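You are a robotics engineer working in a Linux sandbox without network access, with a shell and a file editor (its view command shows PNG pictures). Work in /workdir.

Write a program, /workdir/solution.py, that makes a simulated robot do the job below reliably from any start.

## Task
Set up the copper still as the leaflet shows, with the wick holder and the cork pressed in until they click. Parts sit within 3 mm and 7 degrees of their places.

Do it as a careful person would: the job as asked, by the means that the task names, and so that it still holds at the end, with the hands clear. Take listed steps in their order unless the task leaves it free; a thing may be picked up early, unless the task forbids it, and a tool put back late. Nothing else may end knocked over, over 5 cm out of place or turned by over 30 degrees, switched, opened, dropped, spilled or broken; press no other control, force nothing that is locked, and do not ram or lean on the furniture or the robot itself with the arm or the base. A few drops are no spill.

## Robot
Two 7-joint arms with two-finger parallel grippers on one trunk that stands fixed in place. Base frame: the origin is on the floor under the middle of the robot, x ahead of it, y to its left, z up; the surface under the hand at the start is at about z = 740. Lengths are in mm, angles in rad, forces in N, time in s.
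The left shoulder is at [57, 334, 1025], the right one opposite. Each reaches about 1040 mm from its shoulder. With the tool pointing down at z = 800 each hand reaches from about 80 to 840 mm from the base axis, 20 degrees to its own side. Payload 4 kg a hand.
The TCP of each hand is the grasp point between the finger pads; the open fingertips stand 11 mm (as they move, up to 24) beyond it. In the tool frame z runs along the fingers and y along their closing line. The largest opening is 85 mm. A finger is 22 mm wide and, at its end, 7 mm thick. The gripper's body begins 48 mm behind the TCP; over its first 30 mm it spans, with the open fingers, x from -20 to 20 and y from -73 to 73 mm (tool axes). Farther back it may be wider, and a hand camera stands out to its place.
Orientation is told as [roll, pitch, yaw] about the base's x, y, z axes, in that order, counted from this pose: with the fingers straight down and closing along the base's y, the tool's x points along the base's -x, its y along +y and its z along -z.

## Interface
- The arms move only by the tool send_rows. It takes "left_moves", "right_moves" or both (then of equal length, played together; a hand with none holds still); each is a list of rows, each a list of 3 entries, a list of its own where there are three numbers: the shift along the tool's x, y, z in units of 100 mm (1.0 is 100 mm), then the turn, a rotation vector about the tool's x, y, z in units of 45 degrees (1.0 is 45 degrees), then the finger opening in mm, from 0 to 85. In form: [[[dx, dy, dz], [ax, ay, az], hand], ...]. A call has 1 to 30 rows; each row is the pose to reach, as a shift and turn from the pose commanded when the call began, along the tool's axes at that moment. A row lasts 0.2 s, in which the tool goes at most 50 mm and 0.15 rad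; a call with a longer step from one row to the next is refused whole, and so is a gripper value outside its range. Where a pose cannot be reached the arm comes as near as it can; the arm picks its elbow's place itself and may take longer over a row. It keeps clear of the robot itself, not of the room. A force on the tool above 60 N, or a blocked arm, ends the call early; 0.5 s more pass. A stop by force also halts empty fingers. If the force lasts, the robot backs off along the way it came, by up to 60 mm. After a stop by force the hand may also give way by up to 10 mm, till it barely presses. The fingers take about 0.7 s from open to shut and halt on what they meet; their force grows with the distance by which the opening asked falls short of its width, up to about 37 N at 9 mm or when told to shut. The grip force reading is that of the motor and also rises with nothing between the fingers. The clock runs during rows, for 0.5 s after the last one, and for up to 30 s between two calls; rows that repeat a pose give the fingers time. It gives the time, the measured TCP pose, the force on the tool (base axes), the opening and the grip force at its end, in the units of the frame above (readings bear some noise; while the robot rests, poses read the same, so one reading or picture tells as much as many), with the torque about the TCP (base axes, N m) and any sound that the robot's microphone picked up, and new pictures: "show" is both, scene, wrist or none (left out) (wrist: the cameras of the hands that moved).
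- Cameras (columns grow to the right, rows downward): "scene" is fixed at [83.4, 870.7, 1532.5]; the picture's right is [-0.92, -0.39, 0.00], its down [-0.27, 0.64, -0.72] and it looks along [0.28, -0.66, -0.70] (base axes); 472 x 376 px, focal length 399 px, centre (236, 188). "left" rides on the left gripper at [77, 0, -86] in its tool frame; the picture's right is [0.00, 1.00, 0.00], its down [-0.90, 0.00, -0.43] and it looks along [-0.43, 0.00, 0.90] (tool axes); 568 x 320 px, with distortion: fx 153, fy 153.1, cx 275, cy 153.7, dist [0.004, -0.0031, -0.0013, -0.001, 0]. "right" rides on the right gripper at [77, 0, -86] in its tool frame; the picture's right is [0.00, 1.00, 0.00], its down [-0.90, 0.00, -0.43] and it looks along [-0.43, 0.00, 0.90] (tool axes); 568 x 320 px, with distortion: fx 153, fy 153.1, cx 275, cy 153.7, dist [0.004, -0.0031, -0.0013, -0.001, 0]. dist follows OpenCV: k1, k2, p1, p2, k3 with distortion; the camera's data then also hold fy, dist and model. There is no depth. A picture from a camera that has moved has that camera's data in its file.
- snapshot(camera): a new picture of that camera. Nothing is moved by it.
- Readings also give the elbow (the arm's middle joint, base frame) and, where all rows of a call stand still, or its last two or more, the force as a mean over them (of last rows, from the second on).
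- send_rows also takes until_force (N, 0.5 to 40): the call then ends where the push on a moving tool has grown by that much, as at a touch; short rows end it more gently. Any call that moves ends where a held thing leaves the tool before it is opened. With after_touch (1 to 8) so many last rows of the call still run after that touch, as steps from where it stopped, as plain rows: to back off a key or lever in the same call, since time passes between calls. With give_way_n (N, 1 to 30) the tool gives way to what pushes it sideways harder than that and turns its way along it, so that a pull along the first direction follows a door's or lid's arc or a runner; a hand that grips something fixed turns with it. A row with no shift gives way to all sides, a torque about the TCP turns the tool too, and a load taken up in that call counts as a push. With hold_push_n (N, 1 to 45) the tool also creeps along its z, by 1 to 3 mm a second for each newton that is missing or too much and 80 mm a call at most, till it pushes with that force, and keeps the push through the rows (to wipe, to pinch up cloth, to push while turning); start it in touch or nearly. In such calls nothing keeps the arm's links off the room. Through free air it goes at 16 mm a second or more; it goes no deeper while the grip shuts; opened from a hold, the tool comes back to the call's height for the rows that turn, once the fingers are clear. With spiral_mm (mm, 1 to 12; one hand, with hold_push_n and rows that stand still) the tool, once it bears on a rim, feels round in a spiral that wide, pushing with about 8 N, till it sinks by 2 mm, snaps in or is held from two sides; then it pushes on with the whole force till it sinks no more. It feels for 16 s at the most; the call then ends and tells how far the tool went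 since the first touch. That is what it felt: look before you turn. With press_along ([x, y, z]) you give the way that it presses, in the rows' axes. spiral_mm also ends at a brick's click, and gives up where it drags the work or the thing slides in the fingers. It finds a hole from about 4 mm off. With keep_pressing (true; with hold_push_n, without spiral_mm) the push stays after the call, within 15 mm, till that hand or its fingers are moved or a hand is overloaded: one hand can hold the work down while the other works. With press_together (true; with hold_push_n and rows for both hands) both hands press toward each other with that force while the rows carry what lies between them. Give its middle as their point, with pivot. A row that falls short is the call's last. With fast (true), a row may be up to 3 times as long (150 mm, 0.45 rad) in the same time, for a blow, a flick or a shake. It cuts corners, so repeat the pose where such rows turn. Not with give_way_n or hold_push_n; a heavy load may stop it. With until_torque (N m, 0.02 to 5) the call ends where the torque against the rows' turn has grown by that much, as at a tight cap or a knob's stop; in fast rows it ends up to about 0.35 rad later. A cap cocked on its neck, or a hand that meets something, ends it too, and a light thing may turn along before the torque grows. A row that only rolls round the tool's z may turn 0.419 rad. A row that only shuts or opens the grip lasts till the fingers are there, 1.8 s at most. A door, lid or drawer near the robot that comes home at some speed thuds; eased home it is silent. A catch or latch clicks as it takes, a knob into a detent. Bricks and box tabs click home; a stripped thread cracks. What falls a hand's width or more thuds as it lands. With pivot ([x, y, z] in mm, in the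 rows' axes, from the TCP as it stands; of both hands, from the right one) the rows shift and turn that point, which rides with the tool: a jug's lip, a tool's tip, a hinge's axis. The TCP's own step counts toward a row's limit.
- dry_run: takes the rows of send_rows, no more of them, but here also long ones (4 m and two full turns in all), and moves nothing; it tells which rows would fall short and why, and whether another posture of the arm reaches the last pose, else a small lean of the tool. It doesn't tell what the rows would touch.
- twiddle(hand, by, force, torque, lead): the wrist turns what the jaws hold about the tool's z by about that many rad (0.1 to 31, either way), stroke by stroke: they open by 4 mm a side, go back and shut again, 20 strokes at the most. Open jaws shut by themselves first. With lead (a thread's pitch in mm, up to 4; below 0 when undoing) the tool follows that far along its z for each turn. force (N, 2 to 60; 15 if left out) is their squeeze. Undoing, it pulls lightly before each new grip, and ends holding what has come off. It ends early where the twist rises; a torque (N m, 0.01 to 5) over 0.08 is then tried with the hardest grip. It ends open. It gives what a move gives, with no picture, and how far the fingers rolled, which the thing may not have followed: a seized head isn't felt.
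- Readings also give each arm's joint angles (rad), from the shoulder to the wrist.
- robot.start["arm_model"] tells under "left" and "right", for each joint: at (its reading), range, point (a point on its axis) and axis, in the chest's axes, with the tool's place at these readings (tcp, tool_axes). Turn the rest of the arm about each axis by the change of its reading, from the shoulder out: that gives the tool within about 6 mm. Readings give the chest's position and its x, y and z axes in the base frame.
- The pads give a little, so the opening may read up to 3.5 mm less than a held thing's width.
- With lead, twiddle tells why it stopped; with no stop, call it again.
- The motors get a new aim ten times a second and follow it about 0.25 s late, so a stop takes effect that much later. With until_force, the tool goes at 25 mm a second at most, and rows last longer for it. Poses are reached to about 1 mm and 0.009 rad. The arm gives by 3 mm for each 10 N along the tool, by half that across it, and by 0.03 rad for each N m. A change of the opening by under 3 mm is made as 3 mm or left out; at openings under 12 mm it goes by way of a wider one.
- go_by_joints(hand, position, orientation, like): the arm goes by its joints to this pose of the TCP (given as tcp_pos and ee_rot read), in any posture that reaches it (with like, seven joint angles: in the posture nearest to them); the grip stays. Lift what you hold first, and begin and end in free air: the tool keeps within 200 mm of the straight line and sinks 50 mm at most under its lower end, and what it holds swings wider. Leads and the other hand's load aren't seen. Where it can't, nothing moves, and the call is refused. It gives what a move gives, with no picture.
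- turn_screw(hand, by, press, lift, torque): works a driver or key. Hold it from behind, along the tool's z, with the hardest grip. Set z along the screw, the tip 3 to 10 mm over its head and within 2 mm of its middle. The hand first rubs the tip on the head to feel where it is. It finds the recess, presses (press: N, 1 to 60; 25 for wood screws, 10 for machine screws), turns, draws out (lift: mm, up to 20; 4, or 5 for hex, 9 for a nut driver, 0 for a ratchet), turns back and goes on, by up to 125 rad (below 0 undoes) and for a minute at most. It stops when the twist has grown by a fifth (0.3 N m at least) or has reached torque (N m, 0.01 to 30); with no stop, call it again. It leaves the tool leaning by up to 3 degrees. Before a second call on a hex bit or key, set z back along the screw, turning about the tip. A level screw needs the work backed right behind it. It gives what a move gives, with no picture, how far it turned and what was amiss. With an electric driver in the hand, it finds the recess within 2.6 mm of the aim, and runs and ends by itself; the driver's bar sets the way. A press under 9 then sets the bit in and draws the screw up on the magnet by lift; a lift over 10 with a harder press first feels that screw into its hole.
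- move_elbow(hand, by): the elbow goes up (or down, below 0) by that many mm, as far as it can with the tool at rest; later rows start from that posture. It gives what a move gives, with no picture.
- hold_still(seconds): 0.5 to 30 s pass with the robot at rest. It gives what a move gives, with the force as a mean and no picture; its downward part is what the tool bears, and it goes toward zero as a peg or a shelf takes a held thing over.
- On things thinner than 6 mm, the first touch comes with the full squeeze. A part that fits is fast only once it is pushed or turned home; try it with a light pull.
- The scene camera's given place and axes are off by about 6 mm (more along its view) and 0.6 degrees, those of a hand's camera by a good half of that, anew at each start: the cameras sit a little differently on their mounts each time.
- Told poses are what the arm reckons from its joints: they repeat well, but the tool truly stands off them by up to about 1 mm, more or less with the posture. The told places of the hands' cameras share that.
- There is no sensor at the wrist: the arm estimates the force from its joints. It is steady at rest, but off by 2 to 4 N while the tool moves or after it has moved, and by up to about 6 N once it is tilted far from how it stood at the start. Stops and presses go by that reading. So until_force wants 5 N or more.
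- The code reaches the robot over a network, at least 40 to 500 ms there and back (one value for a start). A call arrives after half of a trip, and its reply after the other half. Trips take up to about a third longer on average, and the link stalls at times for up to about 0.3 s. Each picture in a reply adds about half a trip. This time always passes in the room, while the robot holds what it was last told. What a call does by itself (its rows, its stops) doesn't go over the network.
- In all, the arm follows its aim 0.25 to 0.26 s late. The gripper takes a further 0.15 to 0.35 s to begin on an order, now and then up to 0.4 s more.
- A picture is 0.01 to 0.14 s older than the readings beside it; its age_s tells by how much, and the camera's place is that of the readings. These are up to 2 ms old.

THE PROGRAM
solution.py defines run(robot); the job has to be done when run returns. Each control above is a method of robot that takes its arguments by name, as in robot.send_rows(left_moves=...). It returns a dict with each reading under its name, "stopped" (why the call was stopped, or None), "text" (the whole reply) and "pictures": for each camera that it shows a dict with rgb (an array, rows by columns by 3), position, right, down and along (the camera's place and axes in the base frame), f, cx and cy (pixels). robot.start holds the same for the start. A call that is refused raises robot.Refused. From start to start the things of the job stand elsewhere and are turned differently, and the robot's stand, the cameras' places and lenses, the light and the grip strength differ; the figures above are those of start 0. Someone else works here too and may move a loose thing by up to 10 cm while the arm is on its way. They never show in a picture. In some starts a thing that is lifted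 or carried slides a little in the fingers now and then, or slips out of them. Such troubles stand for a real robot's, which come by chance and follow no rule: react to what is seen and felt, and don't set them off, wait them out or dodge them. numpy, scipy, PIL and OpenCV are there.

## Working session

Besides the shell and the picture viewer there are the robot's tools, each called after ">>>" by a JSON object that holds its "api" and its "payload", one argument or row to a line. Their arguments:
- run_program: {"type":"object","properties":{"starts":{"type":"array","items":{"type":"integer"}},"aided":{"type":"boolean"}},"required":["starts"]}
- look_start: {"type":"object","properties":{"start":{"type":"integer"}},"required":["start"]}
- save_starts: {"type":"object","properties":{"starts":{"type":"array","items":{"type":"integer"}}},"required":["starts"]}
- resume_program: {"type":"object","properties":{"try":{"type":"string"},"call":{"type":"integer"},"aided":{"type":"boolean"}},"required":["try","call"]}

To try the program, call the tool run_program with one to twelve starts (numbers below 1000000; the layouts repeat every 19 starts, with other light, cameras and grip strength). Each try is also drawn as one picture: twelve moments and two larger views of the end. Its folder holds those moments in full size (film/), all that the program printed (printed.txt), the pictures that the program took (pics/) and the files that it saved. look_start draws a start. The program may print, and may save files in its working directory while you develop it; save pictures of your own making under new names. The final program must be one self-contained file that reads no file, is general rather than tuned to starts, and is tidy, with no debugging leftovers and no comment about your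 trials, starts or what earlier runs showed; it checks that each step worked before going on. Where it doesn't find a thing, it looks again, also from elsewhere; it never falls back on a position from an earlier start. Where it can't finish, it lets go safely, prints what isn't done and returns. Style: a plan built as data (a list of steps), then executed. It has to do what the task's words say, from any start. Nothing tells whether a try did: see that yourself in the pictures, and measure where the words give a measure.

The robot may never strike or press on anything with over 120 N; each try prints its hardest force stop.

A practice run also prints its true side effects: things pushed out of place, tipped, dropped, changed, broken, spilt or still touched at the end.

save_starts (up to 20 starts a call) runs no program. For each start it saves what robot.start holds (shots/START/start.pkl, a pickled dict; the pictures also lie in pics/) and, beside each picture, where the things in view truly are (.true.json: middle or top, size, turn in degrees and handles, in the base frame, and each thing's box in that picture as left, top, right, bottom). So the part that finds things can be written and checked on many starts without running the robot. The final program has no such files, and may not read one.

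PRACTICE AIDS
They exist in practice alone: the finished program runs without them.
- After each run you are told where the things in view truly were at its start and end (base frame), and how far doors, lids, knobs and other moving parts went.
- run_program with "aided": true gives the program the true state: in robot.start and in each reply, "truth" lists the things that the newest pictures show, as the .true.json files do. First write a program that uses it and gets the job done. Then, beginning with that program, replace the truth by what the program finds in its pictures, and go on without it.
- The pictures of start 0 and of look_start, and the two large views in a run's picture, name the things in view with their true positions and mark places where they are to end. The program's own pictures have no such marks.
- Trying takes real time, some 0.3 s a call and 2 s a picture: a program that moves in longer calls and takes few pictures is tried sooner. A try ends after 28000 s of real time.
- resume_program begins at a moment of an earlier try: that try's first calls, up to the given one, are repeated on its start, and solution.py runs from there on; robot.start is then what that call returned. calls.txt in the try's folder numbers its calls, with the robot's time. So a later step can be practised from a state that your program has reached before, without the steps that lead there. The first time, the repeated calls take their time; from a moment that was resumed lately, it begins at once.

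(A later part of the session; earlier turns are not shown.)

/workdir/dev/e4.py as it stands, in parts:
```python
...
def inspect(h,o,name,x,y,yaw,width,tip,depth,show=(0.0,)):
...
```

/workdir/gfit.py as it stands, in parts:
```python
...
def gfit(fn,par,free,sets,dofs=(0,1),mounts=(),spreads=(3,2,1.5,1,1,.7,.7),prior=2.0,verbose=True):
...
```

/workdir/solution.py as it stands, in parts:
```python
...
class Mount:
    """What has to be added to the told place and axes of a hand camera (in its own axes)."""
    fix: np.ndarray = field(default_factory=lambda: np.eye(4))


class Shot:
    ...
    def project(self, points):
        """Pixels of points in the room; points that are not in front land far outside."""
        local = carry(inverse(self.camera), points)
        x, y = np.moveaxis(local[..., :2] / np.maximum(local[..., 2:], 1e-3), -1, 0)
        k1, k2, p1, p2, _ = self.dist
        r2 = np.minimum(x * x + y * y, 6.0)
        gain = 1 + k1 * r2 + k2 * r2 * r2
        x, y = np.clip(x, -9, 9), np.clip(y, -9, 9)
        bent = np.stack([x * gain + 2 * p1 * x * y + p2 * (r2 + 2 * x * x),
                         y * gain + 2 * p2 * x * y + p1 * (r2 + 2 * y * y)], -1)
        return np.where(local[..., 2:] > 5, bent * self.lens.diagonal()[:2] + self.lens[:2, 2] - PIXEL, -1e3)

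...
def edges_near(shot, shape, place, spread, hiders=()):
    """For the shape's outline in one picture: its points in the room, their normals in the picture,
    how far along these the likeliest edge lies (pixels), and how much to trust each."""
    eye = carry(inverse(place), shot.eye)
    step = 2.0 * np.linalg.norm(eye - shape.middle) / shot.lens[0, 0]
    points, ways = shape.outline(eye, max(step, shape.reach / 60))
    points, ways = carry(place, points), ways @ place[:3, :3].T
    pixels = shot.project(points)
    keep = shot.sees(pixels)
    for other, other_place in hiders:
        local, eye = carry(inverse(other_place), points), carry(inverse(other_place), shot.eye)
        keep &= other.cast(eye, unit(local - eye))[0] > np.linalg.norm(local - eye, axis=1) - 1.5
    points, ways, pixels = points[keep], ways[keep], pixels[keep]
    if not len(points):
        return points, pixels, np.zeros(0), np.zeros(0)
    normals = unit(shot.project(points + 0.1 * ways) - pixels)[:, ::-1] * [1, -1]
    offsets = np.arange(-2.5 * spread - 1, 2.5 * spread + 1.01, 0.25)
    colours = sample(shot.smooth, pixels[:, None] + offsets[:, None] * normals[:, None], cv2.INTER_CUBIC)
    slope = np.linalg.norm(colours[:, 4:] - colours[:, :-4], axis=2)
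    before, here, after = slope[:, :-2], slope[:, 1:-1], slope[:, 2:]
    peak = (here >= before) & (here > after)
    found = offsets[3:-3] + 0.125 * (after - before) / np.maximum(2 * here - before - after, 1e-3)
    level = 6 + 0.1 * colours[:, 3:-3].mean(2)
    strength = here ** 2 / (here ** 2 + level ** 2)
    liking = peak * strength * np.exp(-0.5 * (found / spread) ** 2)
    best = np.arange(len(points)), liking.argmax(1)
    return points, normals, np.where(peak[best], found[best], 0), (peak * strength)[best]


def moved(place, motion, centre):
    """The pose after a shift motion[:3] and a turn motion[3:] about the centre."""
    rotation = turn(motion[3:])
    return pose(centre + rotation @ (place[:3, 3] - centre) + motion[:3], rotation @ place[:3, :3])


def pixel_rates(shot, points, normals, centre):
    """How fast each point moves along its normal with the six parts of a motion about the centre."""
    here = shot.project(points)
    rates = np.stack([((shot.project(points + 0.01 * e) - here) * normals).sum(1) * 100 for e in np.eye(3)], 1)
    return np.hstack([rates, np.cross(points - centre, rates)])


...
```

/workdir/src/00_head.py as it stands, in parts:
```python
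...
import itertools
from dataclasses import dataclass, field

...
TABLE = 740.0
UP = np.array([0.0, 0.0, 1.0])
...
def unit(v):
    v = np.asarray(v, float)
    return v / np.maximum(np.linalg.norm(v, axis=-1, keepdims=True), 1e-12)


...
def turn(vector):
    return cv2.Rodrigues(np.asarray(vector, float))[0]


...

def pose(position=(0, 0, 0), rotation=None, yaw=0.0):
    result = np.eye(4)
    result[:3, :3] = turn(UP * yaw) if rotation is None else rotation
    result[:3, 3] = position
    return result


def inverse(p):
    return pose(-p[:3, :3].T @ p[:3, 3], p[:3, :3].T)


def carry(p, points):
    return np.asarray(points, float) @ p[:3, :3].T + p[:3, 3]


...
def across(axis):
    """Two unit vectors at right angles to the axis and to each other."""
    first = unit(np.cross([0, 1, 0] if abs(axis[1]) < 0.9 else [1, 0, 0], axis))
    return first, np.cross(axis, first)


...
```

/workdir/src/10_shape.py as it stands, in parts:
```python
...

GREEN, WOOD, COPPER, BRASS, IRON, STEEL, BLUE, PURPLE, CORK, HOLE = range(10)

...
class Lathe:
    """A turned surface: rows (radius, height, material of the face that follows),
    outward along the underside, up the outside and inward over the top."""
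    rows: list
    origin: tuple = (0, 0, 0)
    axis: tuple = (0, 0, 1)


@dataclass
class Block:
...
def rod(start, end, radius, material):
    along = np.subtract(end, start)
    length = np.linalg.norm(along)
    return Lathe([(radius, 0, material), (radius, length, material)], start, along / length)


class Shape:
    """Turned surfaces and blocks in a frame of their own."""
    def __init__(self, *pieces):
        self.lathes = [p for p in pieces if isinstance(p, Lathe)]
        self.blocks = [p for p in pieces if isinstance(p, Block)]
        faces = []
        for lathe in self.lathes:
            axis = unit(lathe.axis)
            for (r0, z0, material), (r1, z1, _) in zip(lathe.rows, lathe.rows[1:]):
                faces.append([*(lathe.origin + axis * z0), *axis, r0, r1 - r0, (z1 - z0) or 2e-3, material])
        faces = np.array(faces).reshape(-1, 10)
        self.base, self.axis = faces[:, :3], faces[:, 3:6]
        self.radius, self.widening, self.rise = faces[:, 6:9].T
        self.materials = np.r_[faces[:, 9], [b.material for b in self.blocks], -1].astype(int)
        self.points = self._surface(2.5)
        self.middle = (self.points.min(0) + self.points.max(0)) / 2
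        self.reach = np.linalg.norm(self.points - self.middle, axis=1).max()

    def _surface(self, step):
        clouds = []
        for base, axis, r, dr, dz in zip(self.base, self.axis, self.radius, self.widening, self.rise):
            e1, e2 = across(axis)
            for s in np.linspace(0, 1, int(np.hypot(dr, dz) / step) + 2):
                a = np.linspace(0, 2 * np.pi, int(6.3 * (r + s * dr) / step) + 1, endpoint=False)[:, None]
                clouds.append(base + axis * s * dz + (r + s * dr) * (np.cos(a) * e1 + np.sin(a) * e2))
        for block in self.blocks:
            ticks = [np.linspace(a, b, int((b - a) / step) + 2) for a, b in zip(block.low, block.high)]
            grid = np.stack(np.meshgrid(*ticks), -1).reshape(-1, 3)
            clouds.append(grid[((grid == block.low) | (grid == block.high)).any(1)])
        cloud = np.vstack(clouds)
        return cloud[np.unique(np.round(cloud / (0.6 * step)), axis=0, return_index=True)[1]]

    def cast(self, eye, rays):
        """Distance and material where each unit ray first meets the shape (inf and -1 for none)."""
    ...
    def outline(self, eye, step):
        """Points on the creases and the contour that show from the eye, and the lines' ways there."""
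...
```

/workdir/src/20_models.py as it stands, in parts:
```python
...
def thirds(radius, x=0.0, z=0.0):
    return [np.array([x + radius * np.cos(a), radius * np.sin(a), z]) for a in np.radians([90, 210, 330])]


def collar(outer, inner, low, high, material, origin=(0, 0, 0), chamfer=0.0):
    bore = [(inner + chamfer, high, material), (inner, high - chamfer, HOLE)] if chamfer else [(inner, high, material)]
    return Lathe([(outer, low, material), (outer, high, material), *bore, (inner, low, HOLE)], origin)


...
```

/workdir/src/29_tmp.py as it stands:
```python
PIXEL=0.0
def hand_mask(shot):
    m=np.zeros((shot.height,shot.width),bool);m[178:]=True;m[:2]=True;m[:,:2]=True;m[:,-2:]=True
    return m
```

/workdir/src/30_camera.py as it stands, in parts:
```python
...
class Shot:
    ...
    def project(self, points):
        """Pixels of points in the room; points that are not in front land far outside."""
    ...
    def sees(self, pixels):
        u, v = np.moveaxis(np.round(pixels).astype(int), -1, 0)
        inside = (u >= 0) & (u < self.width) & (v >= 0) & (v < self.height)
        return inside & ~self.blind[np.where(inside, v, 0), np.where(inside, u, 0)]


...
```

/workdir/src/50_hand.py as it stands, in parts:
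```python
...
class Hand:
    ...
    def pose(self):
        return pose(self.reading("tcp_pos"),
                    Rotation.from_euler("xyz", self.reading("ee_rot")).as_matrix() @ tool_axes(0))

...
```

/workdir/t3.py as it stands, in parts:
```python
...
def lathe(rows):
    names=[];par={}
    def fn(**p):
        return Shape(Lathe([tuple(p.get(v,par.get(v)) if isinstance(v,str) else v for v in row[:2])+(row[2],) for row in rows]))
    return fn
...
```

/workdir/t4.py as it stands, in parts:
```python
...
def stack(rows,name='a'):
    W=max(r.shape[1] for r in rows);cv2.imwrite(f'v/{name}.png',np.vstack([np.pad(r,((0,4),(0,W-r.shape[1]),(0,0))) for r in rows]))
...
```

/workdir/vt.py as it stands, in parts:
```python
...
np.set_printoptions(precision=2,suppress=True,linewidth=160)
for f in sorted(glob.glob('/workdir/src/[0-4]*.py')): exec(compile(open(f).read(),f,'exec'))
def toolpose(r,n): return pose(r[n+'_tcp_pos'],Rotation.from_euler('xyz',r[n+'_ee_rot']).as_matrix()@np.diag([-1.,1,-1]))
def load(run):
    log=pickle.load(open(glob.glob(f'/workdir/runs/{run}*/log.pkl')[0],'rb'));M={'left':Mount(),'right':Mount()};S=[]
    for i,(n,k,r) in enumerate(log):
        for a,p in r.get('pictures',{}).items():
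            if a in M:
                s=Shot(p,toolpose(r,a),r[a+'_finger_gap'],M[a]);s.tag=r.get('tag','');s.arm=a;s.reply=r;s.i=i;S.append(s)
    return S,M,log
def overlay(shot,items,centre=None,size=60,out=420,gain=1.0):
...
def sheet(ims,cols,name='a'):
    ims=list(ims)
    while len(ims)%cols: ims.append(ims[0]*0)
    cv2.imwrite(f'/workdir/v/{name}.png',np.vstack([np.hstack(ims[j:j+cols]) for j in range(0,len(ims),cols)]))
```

View /workdir/v/a.png

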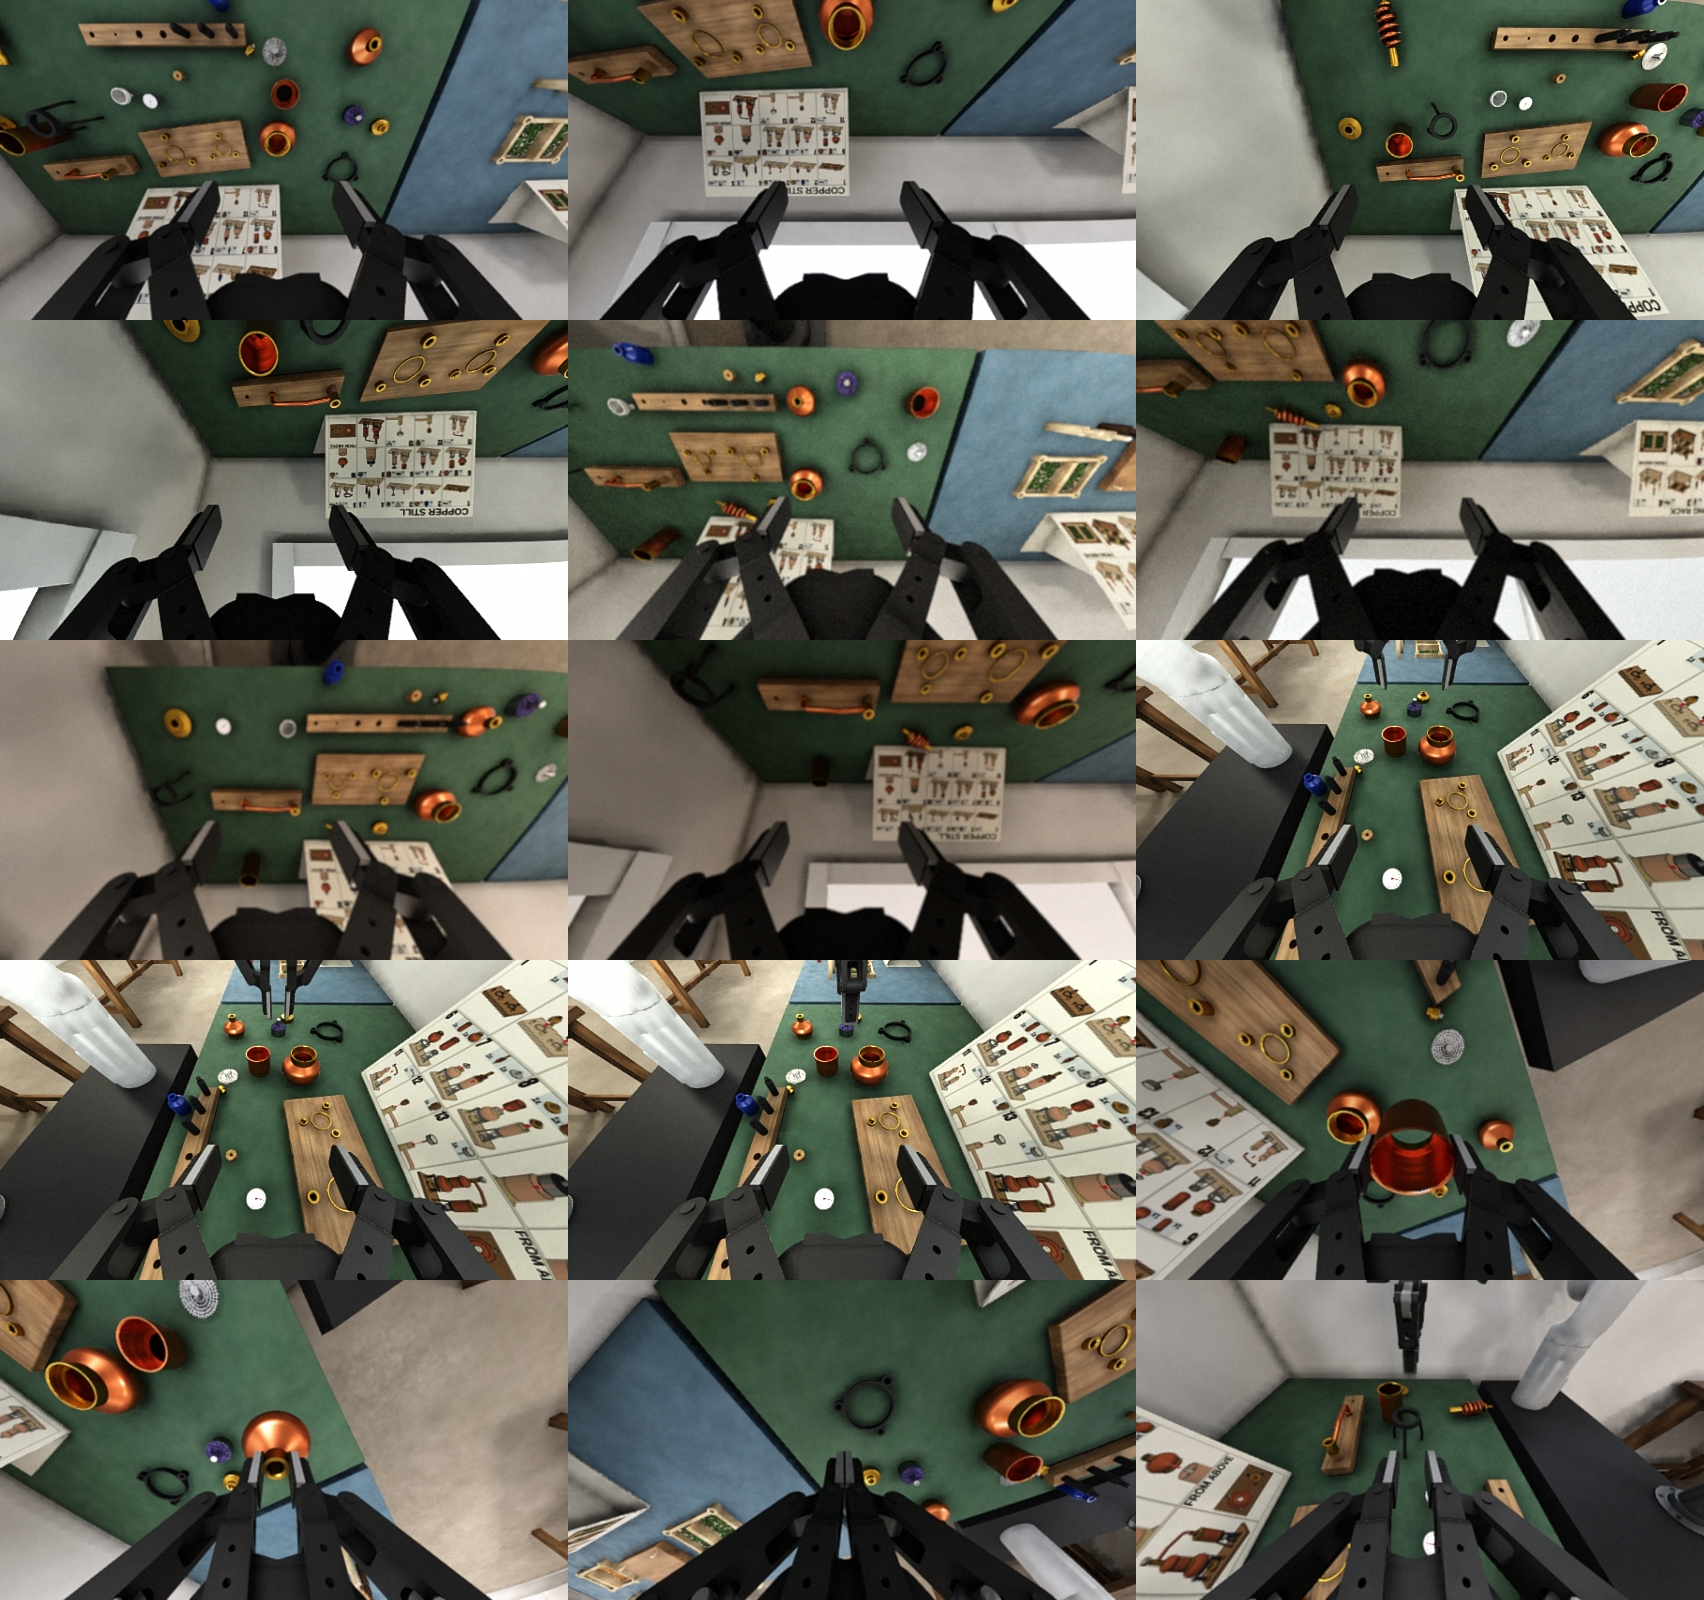

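```bash
cd /workdir; python3 - <<'E'
import re
s=open('src/10_shape.py').read()
s=s.replace('''    axis: tuple = (0, 0, 1)

''','''    axis: tuple = (0, 0, 1)
    exact: bool = True      # False: only a stand-in for the true surface, with no edges to fit

''',1)
s=s.replace('''        for lathe in self.lathes:
            axis = unit(lathe.axis)
            e1, e2 = across(axis)
            rows''','''        for lathe in (lathe for lathe in self.lathes if lathe.exact):
            axis = unit(lathe.axis)
            e1, e2 = across(axis)
            rows''',1)
s=s.replace('''    return Lathe([(radius, 0, material), (radius, length, material)], start, along / length)''','''    return Lathe([(radius, 0, material), (radius, length, material)], np.array(start, float), along / length)''')
open('src/10_shape.py','w').write(s)
E
cat > t5.py <<'E'
import sys;names=sys.argv[1:];sys.argv=sys.argv[:1]
exec(open('t3.py').read().split("D={")[0])
def pipe(r=10,top=80,bot=45,i=6,t=5,z0=65,xa=-7,za=72,xb=57,zb=66,zc=56,cr=9,ct=36,rt=25,x0=-85,x1=145,w=22,xh=125,hr=4.5,xe=67):
    way=[(-58,0,z0),(xa,0,za),(xb,0,zb),(xe,0,zc),(xe,0,ct)]
    return Shape(Lathe([(r,rt,WOOD),(r,bot,B),(r,top,B),(i,top,HOLE),(i,top-9,HOLE),(0,top-9,HOLE)],(-67,0,0)),*[rod(a,b,t,C) for a,b in zip(way,way[1:])],
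      Lathe([(cr,rt,C),(cr,ct,C),(0,ct,C)],(xe,0,0)),Block((x0,-w,0),(x1,w,rt),WOOD),Lathe([(hr+2,rt+.1,WOOD),(hr,rt+.1,HOLE),(0,rt+.1,HOLE)],(xh,0,0)))
def rack(h=24,w=20,x0=-80,x1=270,r=7.3,sh=69,p=4,top=78,a=94,b=141,c=188,d=235,ra=6,rb=6,rc=3,rd=5):
    return Shape(Block((x0,-w,0),(x1,w,h),WOOD),*[Lathe([(r,h,IRON),(r,sh,IRON),(p,sh,IRON),(p,top,IRON),(0,top,IRON)],(x,0,0)) for x in(-47,0,47)],
       *[Lathe([(q+2,h+.1,WOOD),(q,h+.1,HOLE),(0,h+.1,HOLE)],(x,0,0)) for x,q in((a,ra),(b,rb),(c,rc),(d,rd))])
def trivet(o=44,i=39.5,h=12,lo=9.5,li=5,lh=12):
    return Shape(collar(o,i,0,h,IRON),*[collar(lo,li,0,lh,IRON,p) for p in thirds(52)])
def tripod(o=28,i=20.5,lo=82,t=3,R=38,k=14,r1=25):
    return Shape(Lathe([(i,lo,IRON),(o,lo,IRON),(o,92,IRON),(i,92,IRON),(i,lo,IRON)]),*[rod(a,b,t,IRON) for f,kk,u in zip(thirds(R),thirds(R,0,k),thirds(r1,0,lo+2)) for a,b in((f,kk),(kk,u))])
def coil(a=4,f0=22,f1=26,fr=11.5,t0=95,tr=8.6,top=126):
    return Shape(Lathe([(0,0,B),(a,0,B),(a,f0,B),(fr,f0,B),(fr,f1,B),(0,f1,B)]),Lathe([(0,29,C),(18,29,C),(21,40,C),(21,t0-8,C),(9,t0,C)],exact=False),Lathe([(tr,t0,B),(tr,top,B),(6,top,HOLE),(6,116,HOLE),(0,116,HOLE)]))
def wick(a=5.7,b=8,r=9,c=19.5,w=4,top=26.5):
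    return Shape(Lathe([(0,0,B),(a,0,B),(a,b,B),(r,b,B),(r,c,B),(w,c,STEEL),(w,top,STEEL),(0,top,STEEL)]))
import inspect
def lying(x,y,z,deg,mid):
    R=turn(UP*np.radians(deg))@turn([0,np.pi/2,0]);return pose(np.array([x,y,z])-R[:,2]*mid,R)
S5,S6,S7=A
J={'pipe':(pipe,pose([580,-161,740],yaw=np.radians(-84)),[S7[i] for i in(13,14,15,16,18,19,20)],(0,1,5)),
'rack':(rack,pose([275,203,740],yaw=np.radians(-90)),[s for s in S5 if s.tag in('leg','flask','wick')]+[S7[i] for i in(7,8,10,22,27)],(0,1,5)),
'trivet':(trivet,pose([600.5,531,740],yaw=np.radians(-30)),[s for s in S5 if s.tag=='ring']+[S7[45]],(0,1,5)),
'tripod':(tripod,pose([439,-152,740],yaw=np.radians(-7)),[S7[i] for i in(11,12,13,14,15,16,18)],(0,1,5)),
'coil':(coil,lying(262,-265,761,9,63),[S7[i] for i in(17,15,16,13,21)],(0,1,2,3,4,5)),
'wick':(wick,lying(298,277,749,125,13),[s for s in S5 if s.tag in('wick','plate','leg')],(0,1,2,5)),
}
ims=[]
for n in names:
    fn,pl,shots,dofs=J[n];par={k:v.default for k,v in inspect.signature(fn).parameters.items()}
    st=[[pl,shots,dofs]];print(n)
    gfit(fn,par,[],st,spreads=(4,3,2,1.5),verbose=False)
    if n in('rack','pipe'): par=gfit(fn,par,[k for k in par if k in('x0','x1','w','h','rt','a','b','c','d','xh')],st,spreads=(6,6,5,4,3,2),prior=10,verbose=False)
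    par=gfit(fn,par,list(par),st,spreads=(3,2,2,1.5,1.5,1,1,.7));print(st[0][0][:3,2])
    sh=fn(**par);pl=st[0][0]
    shots=sorted(shots,key=lambda s:np.linalg.norm(s.eye-carry(pl,sh.middle))+1000*(not s.sees(s.project(carry(pl,sh.middle)))))
    for s in shots[:3]: ims.append(overlay(s,[(sh,pl)],None,2.3*sh.reach*153/np.linalg.norm(s.eye-carry(pl,sh.middle))*(1.5 if n=='wick' else 1),300))
sheet(ims,6)
E
time python3 t5.py pipe rack trivet tripod coil wick
```

```text
pipe
r=10.16(0.1) top=80.21(0.2) bot=44.27(1.2) i=6.24(0.2) t=5.02(0.1) z0=63.26(0.3) xa=-7.29(1.5) za=70.63(0.3) xb=57.50(1.4) zb=65.19(0.4) zc=57.03(1.4) cr=8.75(0.3) ct=32.17(0.6) rt=30.62(0.1) x0=-89.29(0.2) x1=155.06(0.7) w=25.98(0.1) xh=126.89(0.6) hr=4.41(0.4) xe=66.65(0.3) rms 0.26
   [ 581.38 -160.83  740.  ] [-84.1   0. ]
[0. 0. 1.]
rack
h=26.14(0.1) w=17.10(0.0) x0=-66.19(0.2) x1=253.48(0.5) r=7.34(0.0) sh=66.13(0.3) p=4.53(0.1) top=76.03(0.3) a=92.84(0.2) b=140.06(0.2) c=187.17(0.4) d=234.32(0.6) ra=6.60(0.1) rb=6.60(0.1) rc=2.54(0.2) rd=4.77(0.4) rms 0.29
   [274.54 202.96 740.  ] [-89.82   0.  ]
[-0. -0.  1.]
trivet
o=44.67(0.1) i=39.93(0.1) h=11.57(0.2) lo=9.50(0.1) li=5.38(0.1) lh=11.65(0.2) rms 0.31
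   [600.37 531.1  740.  ] [-29.93   0.  ]
[ 0. -0.  1.]
tripod
o=28.19(0.1) i=20.17(0.1) lo=80.87(0.6) t=3.59(0.1) R=38.62(0.2) k=18.60(1.4) r1=27.16(0.2) rms 0.29
   [ 439.94 -151.59  740.  ] [-6.47  0.  ]
[-0.  0.  1.]
coil
a=2.90(0.3) f0=22.83(0.8) f1=25.48(0.8) fr=8.69(0.6) t0=95.00(2.0) tr=7.19(0.2) top=125.37(0.8) rms 0.61
   [ 201.57 -274.89  761.61] [98.96 89.69]
[0.99 0.15 0.01]
wick
a=3.89(0.2) b=7.33(0.3) r=8.35(0.2) c=17.69(0.3) w=3.49(0.2) top=24.05(0.3) rms 0.42
   [305.01 267.66 748.98] [-48.68  90.  ]
[-0.66  0.75 -0.  ]
real	0m21.615s
user	0m21.264s
sys	0m0.451s
```

View /workdir/v/a.png

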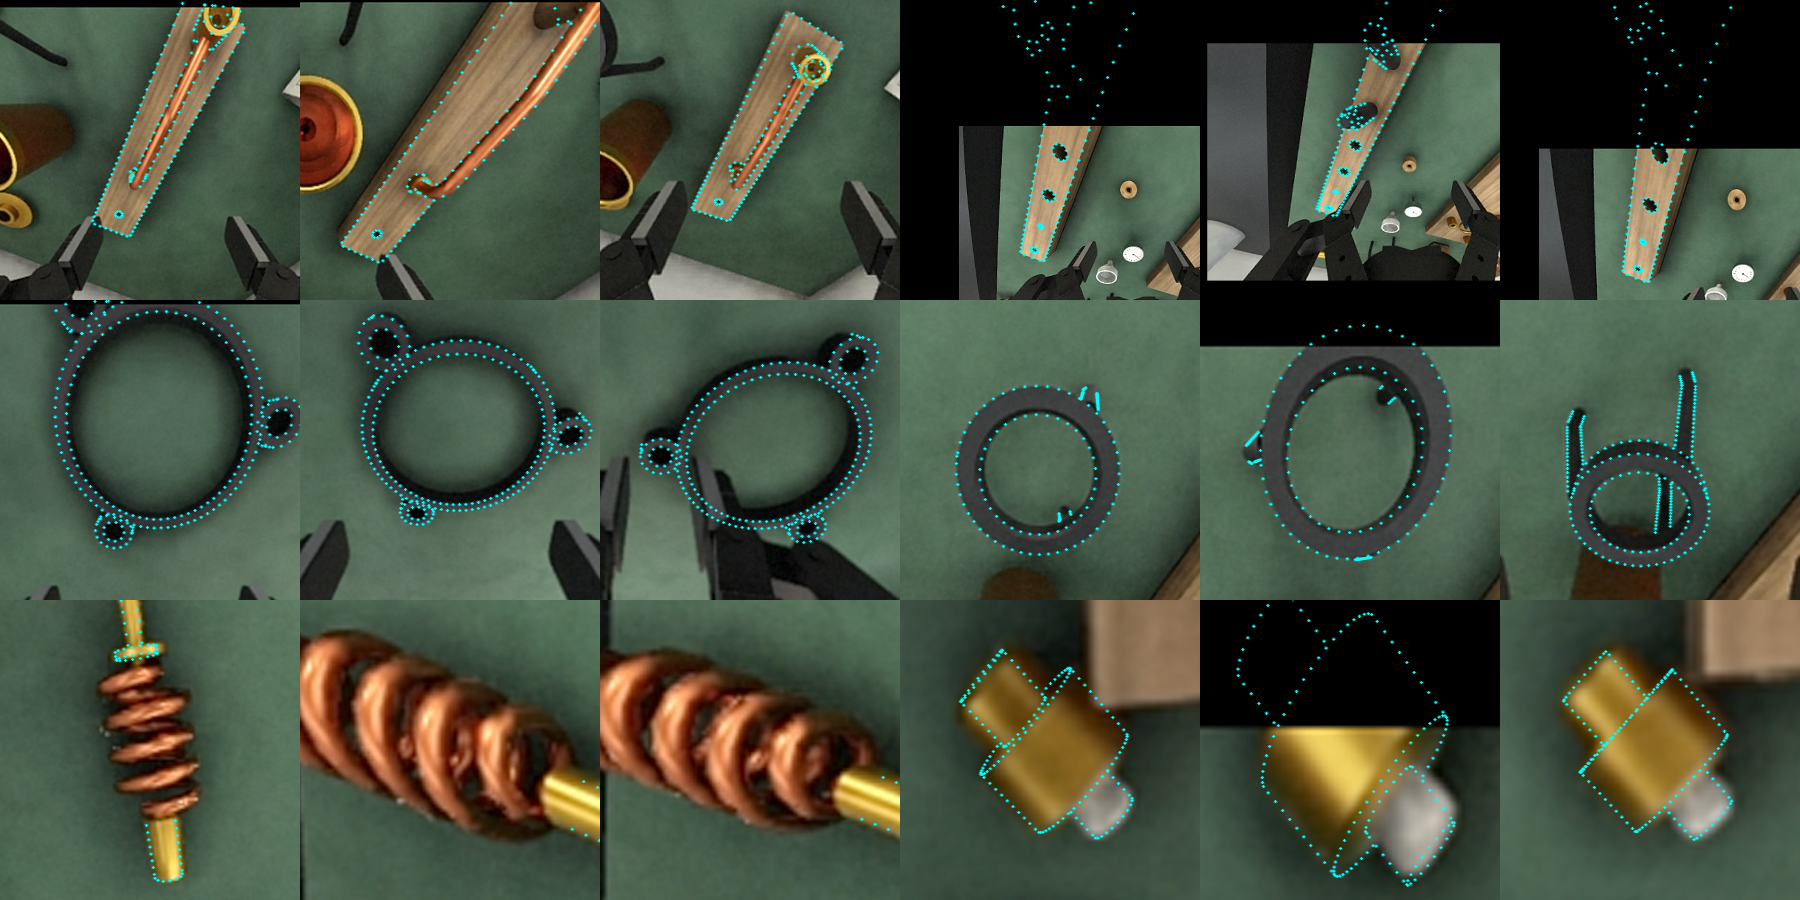

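```bash
cd /workdir; mkdir -p old; cp -r src old/src1; rm src/29_tmp.py
python3 - <<'E'
s=open('src/10_shape.py').read()
s=s.replace("GREEN, WOOD, COPPER, BRASS, IRON, STEEL, BLUE, PURPLE, CORK, HOLE = range(10)","GREEN, WOOD, COPPER, BRASS, IRON, STEEL, BLUE, PURPLE, HOLE = range(9)")
s=s.replace("self.points = self._surface(2.5)","self.points = self._surface(3.0)")
s=s.replace("""            ticks = [np.linspace(a, b, int((b - a) / step) + 2) for a, b in zip(block.low, block.high)]
""","""            wide = max(step, np.linalg.norm(np.subtract(block.high, block.low)) / 55)
            ticks = [np.linspace(a, b, int((b - a) / wide) + 2) for a, b in zip(block.low, block.high)]
""")
s=s.replace("np.round(cloud / (0.6 * step))","np.round(cloud / (0.7 * step))")
open('src/10_shape.py','w').write(s)
E
cat > src/20_models.py <<'E'


# ---------------------------------------------------------------- the kit, as measured

def turned(*rows):
    return Shape(Lathe(list(rows)))


def thirds(radius, x=0.0, z=0.0):
    return [np.array([x + radius * np.cos(a), radius * np.sin(a), z]) for a in np.radians([90, 210, 330])]


def collar(outer, inner, low, high, material, origin=(0, 0, 0), chamfer=0.0):
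    bore = [(inner + chamfer, high, material), (inner, high - chamfer, HOLE)] if chamfer else [(inner, high, material)]
    return Lathe([(outer, low, material), (outer, high, material), *bore, (inner, low, HOLE)], origin)


def drilled(x, radius, z):
    return Lathe([(radius + 1, z + 0.1, WOOD), (radius, z + 0.1, HOLE), (0, z + 0.1, HOLE)], (x, 0, 0))


def joined(*placed):
    """One shape out of pairs of a shape and where its origin lies."""
    return Shape(*[replace(lathe, origin=np.add(lathe.origin, at)) for shape, at in placed for lathe in shape.lathes],
                 *[Block(np.add(block.low, at), np.add(block.high, at), block.material)
                   for shape, at in placed for block in shape.blocks])


BOILER_X, COOLER_X = -62.0, 72.0
BOARD = Shape(
    Block((-135, -70, 0), (135, 70, 17.5), WOOD),
    collar(25.7, 23.4, 17.5, 21.5, BRASS, (BOILER_X, 0, 0)),
    collar(20.8, 18.4, 17.5, 21.5, BRASS, (COOLER_X, 0, 0)),
    *[collar(9, 5, 17.5, 32, BRASS, at, 1.5) for at in thirds(52, BOILER_X)],
    *[collar(8.2, 4.6, 17.5, 26, BRASS, at, 1.5) for at in thirds(38, COOLER_X)])
LEG_RACK = Shape(Block((-66.5, -17, 0), (253.5, 17, 26), WOOD),
                 *[drilled(x, r, 26) for x, r in ((93, 6.6), (140, 6.6), (187, 2.6), (234, 4.8))])
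PIPE_RACK = Shape(Block((-89.3, -26, 0), (155, 26, 30.5), WOOD), drilled(127, 4.5, 30.5),
                  Lathe([(10, 30.5, WOOD), (10, 54, WOOD)], (-67, 0, 0), exact=False))
LEAFLET = Shape(Block((-151, -210, -120), (151, 210, 0), STEEL))

LAMP = turned((0, 0, BRASS), (22, 0, BRASS), (22, 13, BRASS), (20.5, 16, BRASS), (10.2, 19, BRASS),
              (10.2, 27, BRASS), (7, 27, HOLE), (7, 18, HOLE), (0, 18, HOLE))
FLASK = turned((0, 0, BLUE), (17, 0, BLUE), (17, 32, BLUE), (15, 36, BLUE), (9, 42, BLUE), (9, 50, BLUE),
               (5.4, 50, HOLE), (5.4, 30, HOLE), (0, 30, HOLE))
WICK = turned((0, 0, BRASS), (5.3, 0, BRASS), (5.3, 8, BRASS), (8.7, 8, BRASS), (8.7, 18.3, BRASS),
              (3.6, 18.3, STEEL), (3.6, 24.6, STEEL), (0, 24.6, STEEL))
FUNNEL = turned((0, 0, STEEL), (4, 0, STEEL), (4, 12, STEEL), (17, 24, STEEL), (17, 33, STEEL),
                (15, 33, STEEL), (15, 26, STEEL), (9, 17, STEEL), (0, 13, STEEL))
LEG = turned((0, 0, IRON), (4.5, 0, IRON), (4.5, 12, IRON), (7.4, 12, IRON), (7.4, 52, IRON), (4.5, 52, IRON),
             (4.5, 62, IRON), (0, 62, IRON))
TRIVET = Shape(collar(44.7, 40, 0, 11.7, IRON), *[collar(9.5, 5.4, 0, 11.7, IRON, at) for at in thirds(52)])
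TRIPOD = Shape(
    Lathe([(20.2, 81, IRON), (28.2, 81, IRON), (28.2, 92, IRON), (20.2, 92, IRON), (20.2, 81, IRON)]),
    *[rod(a, b, 3.6, IRON) for foot, knee, hip in zip(thirds(38.3), thirds(38.3, z=18), thirds(27, z=83))
      for a, b in ((foot, knee), (knee, hip))])
BOILER = turned((0, 0, COPPER), (38, 0, COPPER), (38, 7, COPPER), (43.5, 7, COPPER), (46.6, 15, COPPER),
                (48.5, 23, COPPER), (49, 31, COPPER), (45.2, 39, COPPER), (39.3, 46, COPPER), (29, 53, BRASS),
                (29, 69, BRASS), (27, 69, BRASS), (26.8, 55.2, BRASS), (22.9, 55.2, COPPER), (0, 55, COPPER))
CAN = turned((0, 0, COPPER), (20, 0, COPPER), (20, 8, COPPER), (29, 8, COPPER), (29.3, 94, BRASS),
             (26.9, 94, COPPER), (26.9, 10, COPPER), (0, 10, COPPER))
SIEVE = turned((0, 0, STEEL), (25.5, 0, STEEL), (25.5, 2, STEEL), (6, 2, STEEL), (6, 17, STEEL), (0, 17, STEEL))
COIL = Shape(
    Lathe([(0, 0, BRASS), (3.5, 0, BRASS), (3.5, 22.5, BRASS), (10.5, 22.5, BRASS), (10.5, 25.5, BRASS), (0, 25.5, BRASS)]),
    Lathe([(0, 29, COPPER), (20.5, 32, COPPER), (20.5, 89, COPPER), (8, 92, COPPER)], exact=False),
    Lathe([(8, 92, BRASS), (8, 126, BRASS), (6, 126, HOLE), (6, 116, HOLE), (0, 116, HOLE)]))
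COLUMN = turned((19.6, 0, BRASS), (25.5, 0, BRASS), (25.5, 10, BRASS), (29, 10, COPPER), (29, 56, COPPER),
                (27, 56, COPPER), (27, 10, COPPER), (19.6, 10, HOLE), (19.6, 0, HOLE))
LID = turned((9.4, 0, BRASS), (25.5, 0, BRASS), (25.5, 6, BRASS), (29.5, 6, BRASS), (29.5, 8.5, BRASS),
             (13.8, 8.5, BRASS), (13.8, 19.5, BRASS), (9.4, 19.5, HOLE), (9.4, 0, HOLE))
BASKET = turned((0, 0, STEEL), (24, 0, HOLE), (24, 23.3, PURPLE), (6, 23.3, HOLE), (6, 46, STEEL), (0, 46, STEEL))
DOME = turned((0, 0, BRASS), (25.5, 0, BRASS), (25.5, 8, BRASS), (29, 8, COPPER), (33.1, 17, COPPER),
              (35, 24, COPPER), (32.3, 30, COPPER), (28, 36, COPPER), (10.4, 46.9, BRASS), (10.4, 60, BRASS),
              (6.6, 60, HOLE), (6.6, 48, HOLE), (0, 48, HOLE))
PIPE_RUN = [(-58, 0, 43.3), (-7.3, 0, 50.6), (57.5, 0, 45.2), (66.8, 0, 37), (66.8, 0, 13)]
PIPE = Shape(
    Lathe([(0, 24, BRASS), (5.5, 24, BRASS), (5.5, 34, BRASS), (10.2, 34, BRASS), (10.2, 60.2, BRASS),
           (6.3, 60.2, HOLE), (6.3, 51, HOLE), (0, 51, HOLE)], (-67, 0, 0)),
    *[rod(a, b, 5, COPPER) for a, b in zip(PIPE_RUN, PIPE_RUN[1:])],
    Lathe([(0, 0, COPPER), (5, 0, COPPER), (5, 10.5, COPPER), (8.8, 10.5, COPPER), (8.8, 13, COPPER), (0, 13, COPPER)],
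          (66.8, 0, 0)))
CORK = turned((0, 0, WOOD), (5.7, 0, WOOD), (5.7, 8, WOOD), (9.5, 8, WOOD), (9.5, 21.5, WOOD),
              (3.8, 21.5, WOOD), (2.5, 20, HOLE), (0, 20, HOLE))
THERMOMETER = turned((0, 0, STEEL), (2, 0, STEEL), (2, 20, STEEL), (14.6, 20, STEEL), (14.6, 31.7, STEEL),
                     (0, 31.7, STEEL))
E
cat > src/25_gripper.py <<'E'


# ---------------------------------------------------------------- the gripper

CAMERA_AT = np.array([77.0, 0.0, -86.0])
PAD = 11.0      # half the width of a finger


def fingertip(gap):
    """How far the fingertips stand beyond the TCP at this opening."""
    return np.sqrt(57.15 ** 2 - (gap / 2 - 4.9) ** 2) - 32


def finger_boxes(gap):
    """Boxes (low and high corner, in the tool's frame) round the fingers and their links."""
    g, t = gap / 2, fingertip(gap)
    one = np.array([[(-PAD, g, t - 20), (PAD, g + 7.5, t)],
                    [(-PAD, g, t - 38), (PAD, g + 13, t - 20)],
                    [(-19.5, g + 1, t - 46), (19.5, g + 24, t - 36)],
                    [(-19.5, max(g - 12, 0), t - 58), (19.5, g + 32, t - 46)],
                    [(-19.5, 0, -95), (19.5, max(g + 32, 62), t - 58)]])
    other = one * [1, -1, 1]
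    other[:, :, 1] = other[:, ::-1, 1]
    return np.vstack([one, other])


HAND_BOXES = np.array([[(-38, -43, -150), (38, 43, -64)],       # the gripper's body
                       [(38, -25, -128), (102, 25, -72)],       # its camera
                       [(-46, -48, -190), (90, 48, -140)]])     # the wrist's flange


def corners(boxes):
    return boxes[:, list(itertools.product((0, 1), repeat=3)), [0, 1, 2]]
E
cat > src/30_camera.py <<'E'


# ---------------------------------------------------------------- pictures

@dataclass
class Mount:
    """What has to be added to the told place and axes of a hand camera (in its own axes)."""
    fix: np.ndarray = field(default_factory=lambda: np.eye(4))


class Shot:
    """A picture of a hand camera, freed of distortion, with what maps between it and the room."""

    def __init__(self, picture, tool, gap, mount):
        self.tool, self.mount = tool, mount
        axes = np.array([picture["right"], picture["down"], picture["along"]], float).T
        self.told = pose(picture["position"], Rotation.from_matrix(axes).as_matrix())
        self.lens = np.array([[picture["f"], 0, picture["cx"]],
                              [0, picture.get("fy", picture["f"]), picture["cy"]], [0, 0, 1]], float)
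        self.size = picture["rgb"].shape[1::-1]
        maps = cv2.initUndistortRectifyMap(self.lens, np.array(picture.get("dist", np.zeros(5)), float), None,
                                           self.lens, self.size, cv2.CV_32FC2)[0]
        self.rgb = sample(np.ascontiguousarray(picture["rgb"]), maps, cv2.INTER_CUBIC)
        self.blind = ((maps < 2) | (maps > np.subtract(self.size, 3))).any(2)
        self.blind |= self.cover(carry(tool, corners(np.vstack([finger_boxes(gap), HAND_BOXES[:1]]))), 2)

    @property
    def camera(self):
        return self.told @ self.mount.fix

    @property
    def eye(self):
        return self.camera[:3, 3]

    @property
    def matrix(self):
        return self.lens @ inverse(self.camera)[:3]

    def project(self, points):
        """Pixels of points in the room; points that are not in front land far outside."""
        matrix = self.matrix
        flat = points @ matrix[:, :3].T + matrix[:, 3]
        return flat[..., :2] / np.maximum(flat[..., 2:], 1e-2)

    def rays(self, pixels):
        return unit((pixels @ np.eye(2, 3) + UP) @ (self.camera[:3, :3] @ np.linalg.inv(self.lens)).T)

    def sees(self, pixels):
        u, v = np.moveaxis(np.round(pixels).astype(int), -1, 0)
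        inside = (u >= 0) & (u < self.size[0]) & (v >= 0) & (v < self.size[1])
        return inside & ~self.blind[np.where(inside, v, 0), np.where(inside, u, 0)]

    def cover(self, clouds, margin):
        """The pixels that the convex hulls of these clouds of points take up."""
        mask = np.zeros(self.size[::-1], np.uint8)
        for cloud in clouds:
            cloud = cloud[carry(inverse(self.camera), cloud)[:, 2] > 8]
            if len(cloud):
                cv2.fillConvexPoly(mask, cv2.convexHull(np.round(self.project(cloud)).astype(np.int32)), 1)
        return cv2.dilate(mask, np.ones((2 * margin + 1,) * 2, np.uint8)) > 0


def sample(image, pixels, how=cv2.INTER_LINEAR):
    return cv2.remap(image, pixels.astype(np.float32), None, how, borderMode=cv2.BORDER_REPLICATE)


# ---------------------------------------------------------------- fitting shapes to edges

def edges_near(shot, shape, place, spread, hiders=()):
    """For the shape's outline in one picture: its points in the room, their normals in the picture,
    how far along these the likeliest edge lies (pixels), and how much to trust each."""
    eye = carry(inverse(place), shot.eye)
    step = 2.0 * np.linalg.norm(eye - shape.middle) / shot.lens[0, 0]
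    points, ways = shape.outline(eye, max(step, shape.reach / 60))
    points, ways = carry(place, points), ways @ place[:3, :3].T
    keep = shot.sees(shot.project(points)) & (points[:, 2] > TABLE + 0.5)
    for other, other_place in hiders:
        local, eye = carry(inverse(other_place), points), carry(inverse(other_place), shot.eye)
        keep &= other.cast(eye, unit(local - eye))[0] > np.linalg.norm(local - eye, axis=1) - 1.5
    points, ways = points[keep], ways[keep]
    pixels = shot.project(points)
    if not len(points):
        return points, pixels, np.zeros(0), np.zeros(0)
    normals = unit(shot.project(points + 0.1 * ways) - pixels)[:, ::-1] * [1, -1]
    offsets = np.arange(-2.5 * spread - 1, 2.5 * spread + 1.01, 0.25)
    smooth = cv2.GaussianBlur(shot.rgb.astype(np.float32), (0, 0), 0.6)
    colours = sample(smooth, pixels[:, None] + offsets[:, None] * normals[:, None], cv2.INTER_CUBIC)
    slope = np.linalg.norm(colours[:, 4:] - colours[:, :-4], axis=2)
    before, here, after = slope[:, :-2], slope[:, 1:-1], slope[:, 2:]
    peak = (here >= before) & (here > after)
    found = offsets[3:-3] + 0.125 * (after - before) / np.maximum(2 * here - before - after, 1e-3)
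    level = 6 + 0.1 * colours[:, 3:-3].mean(2)
    strength = here ** 2 / (here ** 2 + level ** 2)
    liking = peak * strength * np.exp(-0.5 * (found / spread) ** 2)
    best = np.arange(len(points)), liking.argmax(1)
    return points, normals, np.where(peak[best], found[best], 0), (peak * strength)[best]


def moved(place, motion, centre):
    """The pose after a shift motion[:3] and a turn motion[3:] about the centre."""
    rotation = turn(motion[3:])
    return pose(centre + rotation @ (place[:3, 3] - centre) + motion[:3], rotation @ place[:3, :3])


def pixel_rates(shot, points, normals, centre):
    """How fast each point moves along its normal with the six parts of a motion about the centre."""
    here = shot.project(points)
    rates = np.stack([((shot.project(points + 0.01 * e) - here) * normals).sum(1) * 100 for e in np.eye(3)], 1)
    return np.hstack([rates, np.cross(points - centre, rates)])


def fit(shape, place, shots, slack, hiders=(), spreads=(3, 2, 1.5, 1, 1), frame=None, mount=None):
    """Moves a shape till its outline lies on the pictures' edges; returns its pose and the share of
    the outline that does.  slack: how far it is likely to be off along and about the axes of the frame
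    (the room's if left out).  With a mount, the camera's seat on the hand is corrected as well."""
    axes, centre = (np.eye(3), carry(place, shape.middle)) if frame is None else (frame[:3, :3], frame[:3, 3])
    slack = np.r_[slack, [8, 8, 8, 0.01, 0.01, 0.01] if mount else np.zeros(6)]
    to_room = np.kron(np.eye(2), axes)
    state, support = np.zeros(12), 0.0
    for spread in spreads:
        now = moved(place, to_room @ (state * slack)[:6], centre)
        normal, pull, found, count = np.eye(12), -state, 0.0, 1e-9
        for shot in shots:
            points, normals, misses, trust = edges_near(shot, shape, now, spread, hiders)
            rates = np.hstack([pixel_rates(shot, points, normals, centre) @ to_room,
                               -pixel_rates(shot, points, normals, shot.eye) @ np.kron(np.eye(2), shot.camera[:3, :3])])
            rates *= slack
            weights = trust ** 2 / (1 + (misses / (0.7 * spread)) ** 2)
            normal, pull = normal + rates.T @ (rates * weights[:, None]), pull + rates.T @ (weights * misses)
            found, count = found + (trust * np.exp(-0.5 * misses ** 2)).sum(), count + len(points)
        change = np.linalg.solve(normal, pull)
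        state, support = state + change, found / count
        if mount:
            mount.fix = mount.fix @ pose((change * slack)[6:9], turn((change * slack)[9:]))
    return moved(place, to_room @ (state * slack)[:6], centre), support
E
sed -i 's/from dataclasses import dataclass, field/from dataclasses import dataclass, field, replace/' src/00_head.py
cat > dev/rec.py <<'E'


import pickle as _pk, time as _time
class Rec:
    """records all calls"""
    def __init__(s,robot):
        s._r=robot;s.start=robot.start;s.Refused=robot.Refused;s.tag='';s.f=open('log.pkl','wb');s.last=robot.start;s.n=0;s.put(('start',{},robot.start))
    def put(s,x): _pk.dump(x,s.f);s.f.flush()
    def __getattr__(s,n):
        f=getattr(s._r,n)
        def g(**kw):
            t=_time.time();r=f(**kw);r['real']=_time.time()-t;r['tag']=s.tag;s.n+=1
            if 'left_tcp_pos' not in r: s.put((n,kw,{**{k:v for k,v in s.last.items() if k.startswith(('left_','right_','t'))},**r,'noread':1}))
            else: s.last=r;s.put((n,kw,r))
            return r
        return g
    def save(s): pass
E
python3 - <<'E'
s=open('vt.py').read()
s=s.replace("log=pickle.load(open(glob.glob(f'/workdir/runs/{run}*/log.pkl')[0],'rb'));","log=readlog(run);")
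s=s.replace("def load(run):","""def rundir(run): return (glob.glob(f'/workdir/runs/{run}')+glob.glob(f'/workdir/runs/{run}_*'))[0]
def readlog(run):
    f=open(rundir(run)+'/log.pkl','rb');log=[]
    try:
        while 1: log.append(pickle.load(f))
    except (EOFError,pickle.UnpicklingError): pass
    return log[0] if isinstance(log[0],list) else log
def load(run):""").replace("src/[0-4]*.py","src/[0-9]*.py").replace("s.arm=a;","s.arm=a;s.gap=r[a+'_finger_gap'];")
open('vt.py','w').write(s)
E
python3 - <<'E'
from vt import *
S,M,log=load('007');M['left'].fix=pickle.load(open('fixL0.pkl','rb'));M['right'].fix=pickle.load(open('fixR0.pkl','rb'))
S,M2,log=load('007');ims=[]
for i in (22,30,38):
    s=S[i];im=s.rgb[...,::-1].copy();im=(255*(im/255.)**.5).astype('u1');im[s.blind,2]=160;ims.append(im)
for s in [s for s in S if s.tag.endswith('side')][0:12:2][:2]+[S[57]]:
    s.mount=M[s.arm];o={'left':'right','right':'left'}[s.arm];T=toolpose(s.reply,o);im=(255*(s.rgb[...,::-1]/255.)**.5).astype('u1')
    for b in corners(np.vstack([finger_boxes(s.reply[o+'_finger_gap']),HAND_BOXES])):
        cv2.polylines(im,[cv2.convexHull(s.project(carry(T,b)).astype('i4'))],True,(0,255,255))
    ims.append(im)
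S,M,log=load('008_start0')
sheet(ims,3)
print({k:len(v.points) for k,v in globals().items() if isinstance(v,Shape)})
E
```

```text
{'BOARD': 4602, 'LEG_RACK': 1378, 'PIPE_RACK': 2436, 'LEAFLET': 4794, 'LAMP': 831, 'FLASK': 832, 'WICK': 212, 'FUNNEL': 558, 'LEG': 362, 'TRIVET': 1489, 'TRIPOD': 1443, 'BOILER': 3842, 'CAN': 4251, 'SIEVE': 633, 'COIL': 1670, 'COLUMN': 2606, 'LID': 1141, 'BASKET': 991, 'DOME': 1923, 'PIPE': 1158, 'CORK': 216, 'THERMOMETER': 333}
```

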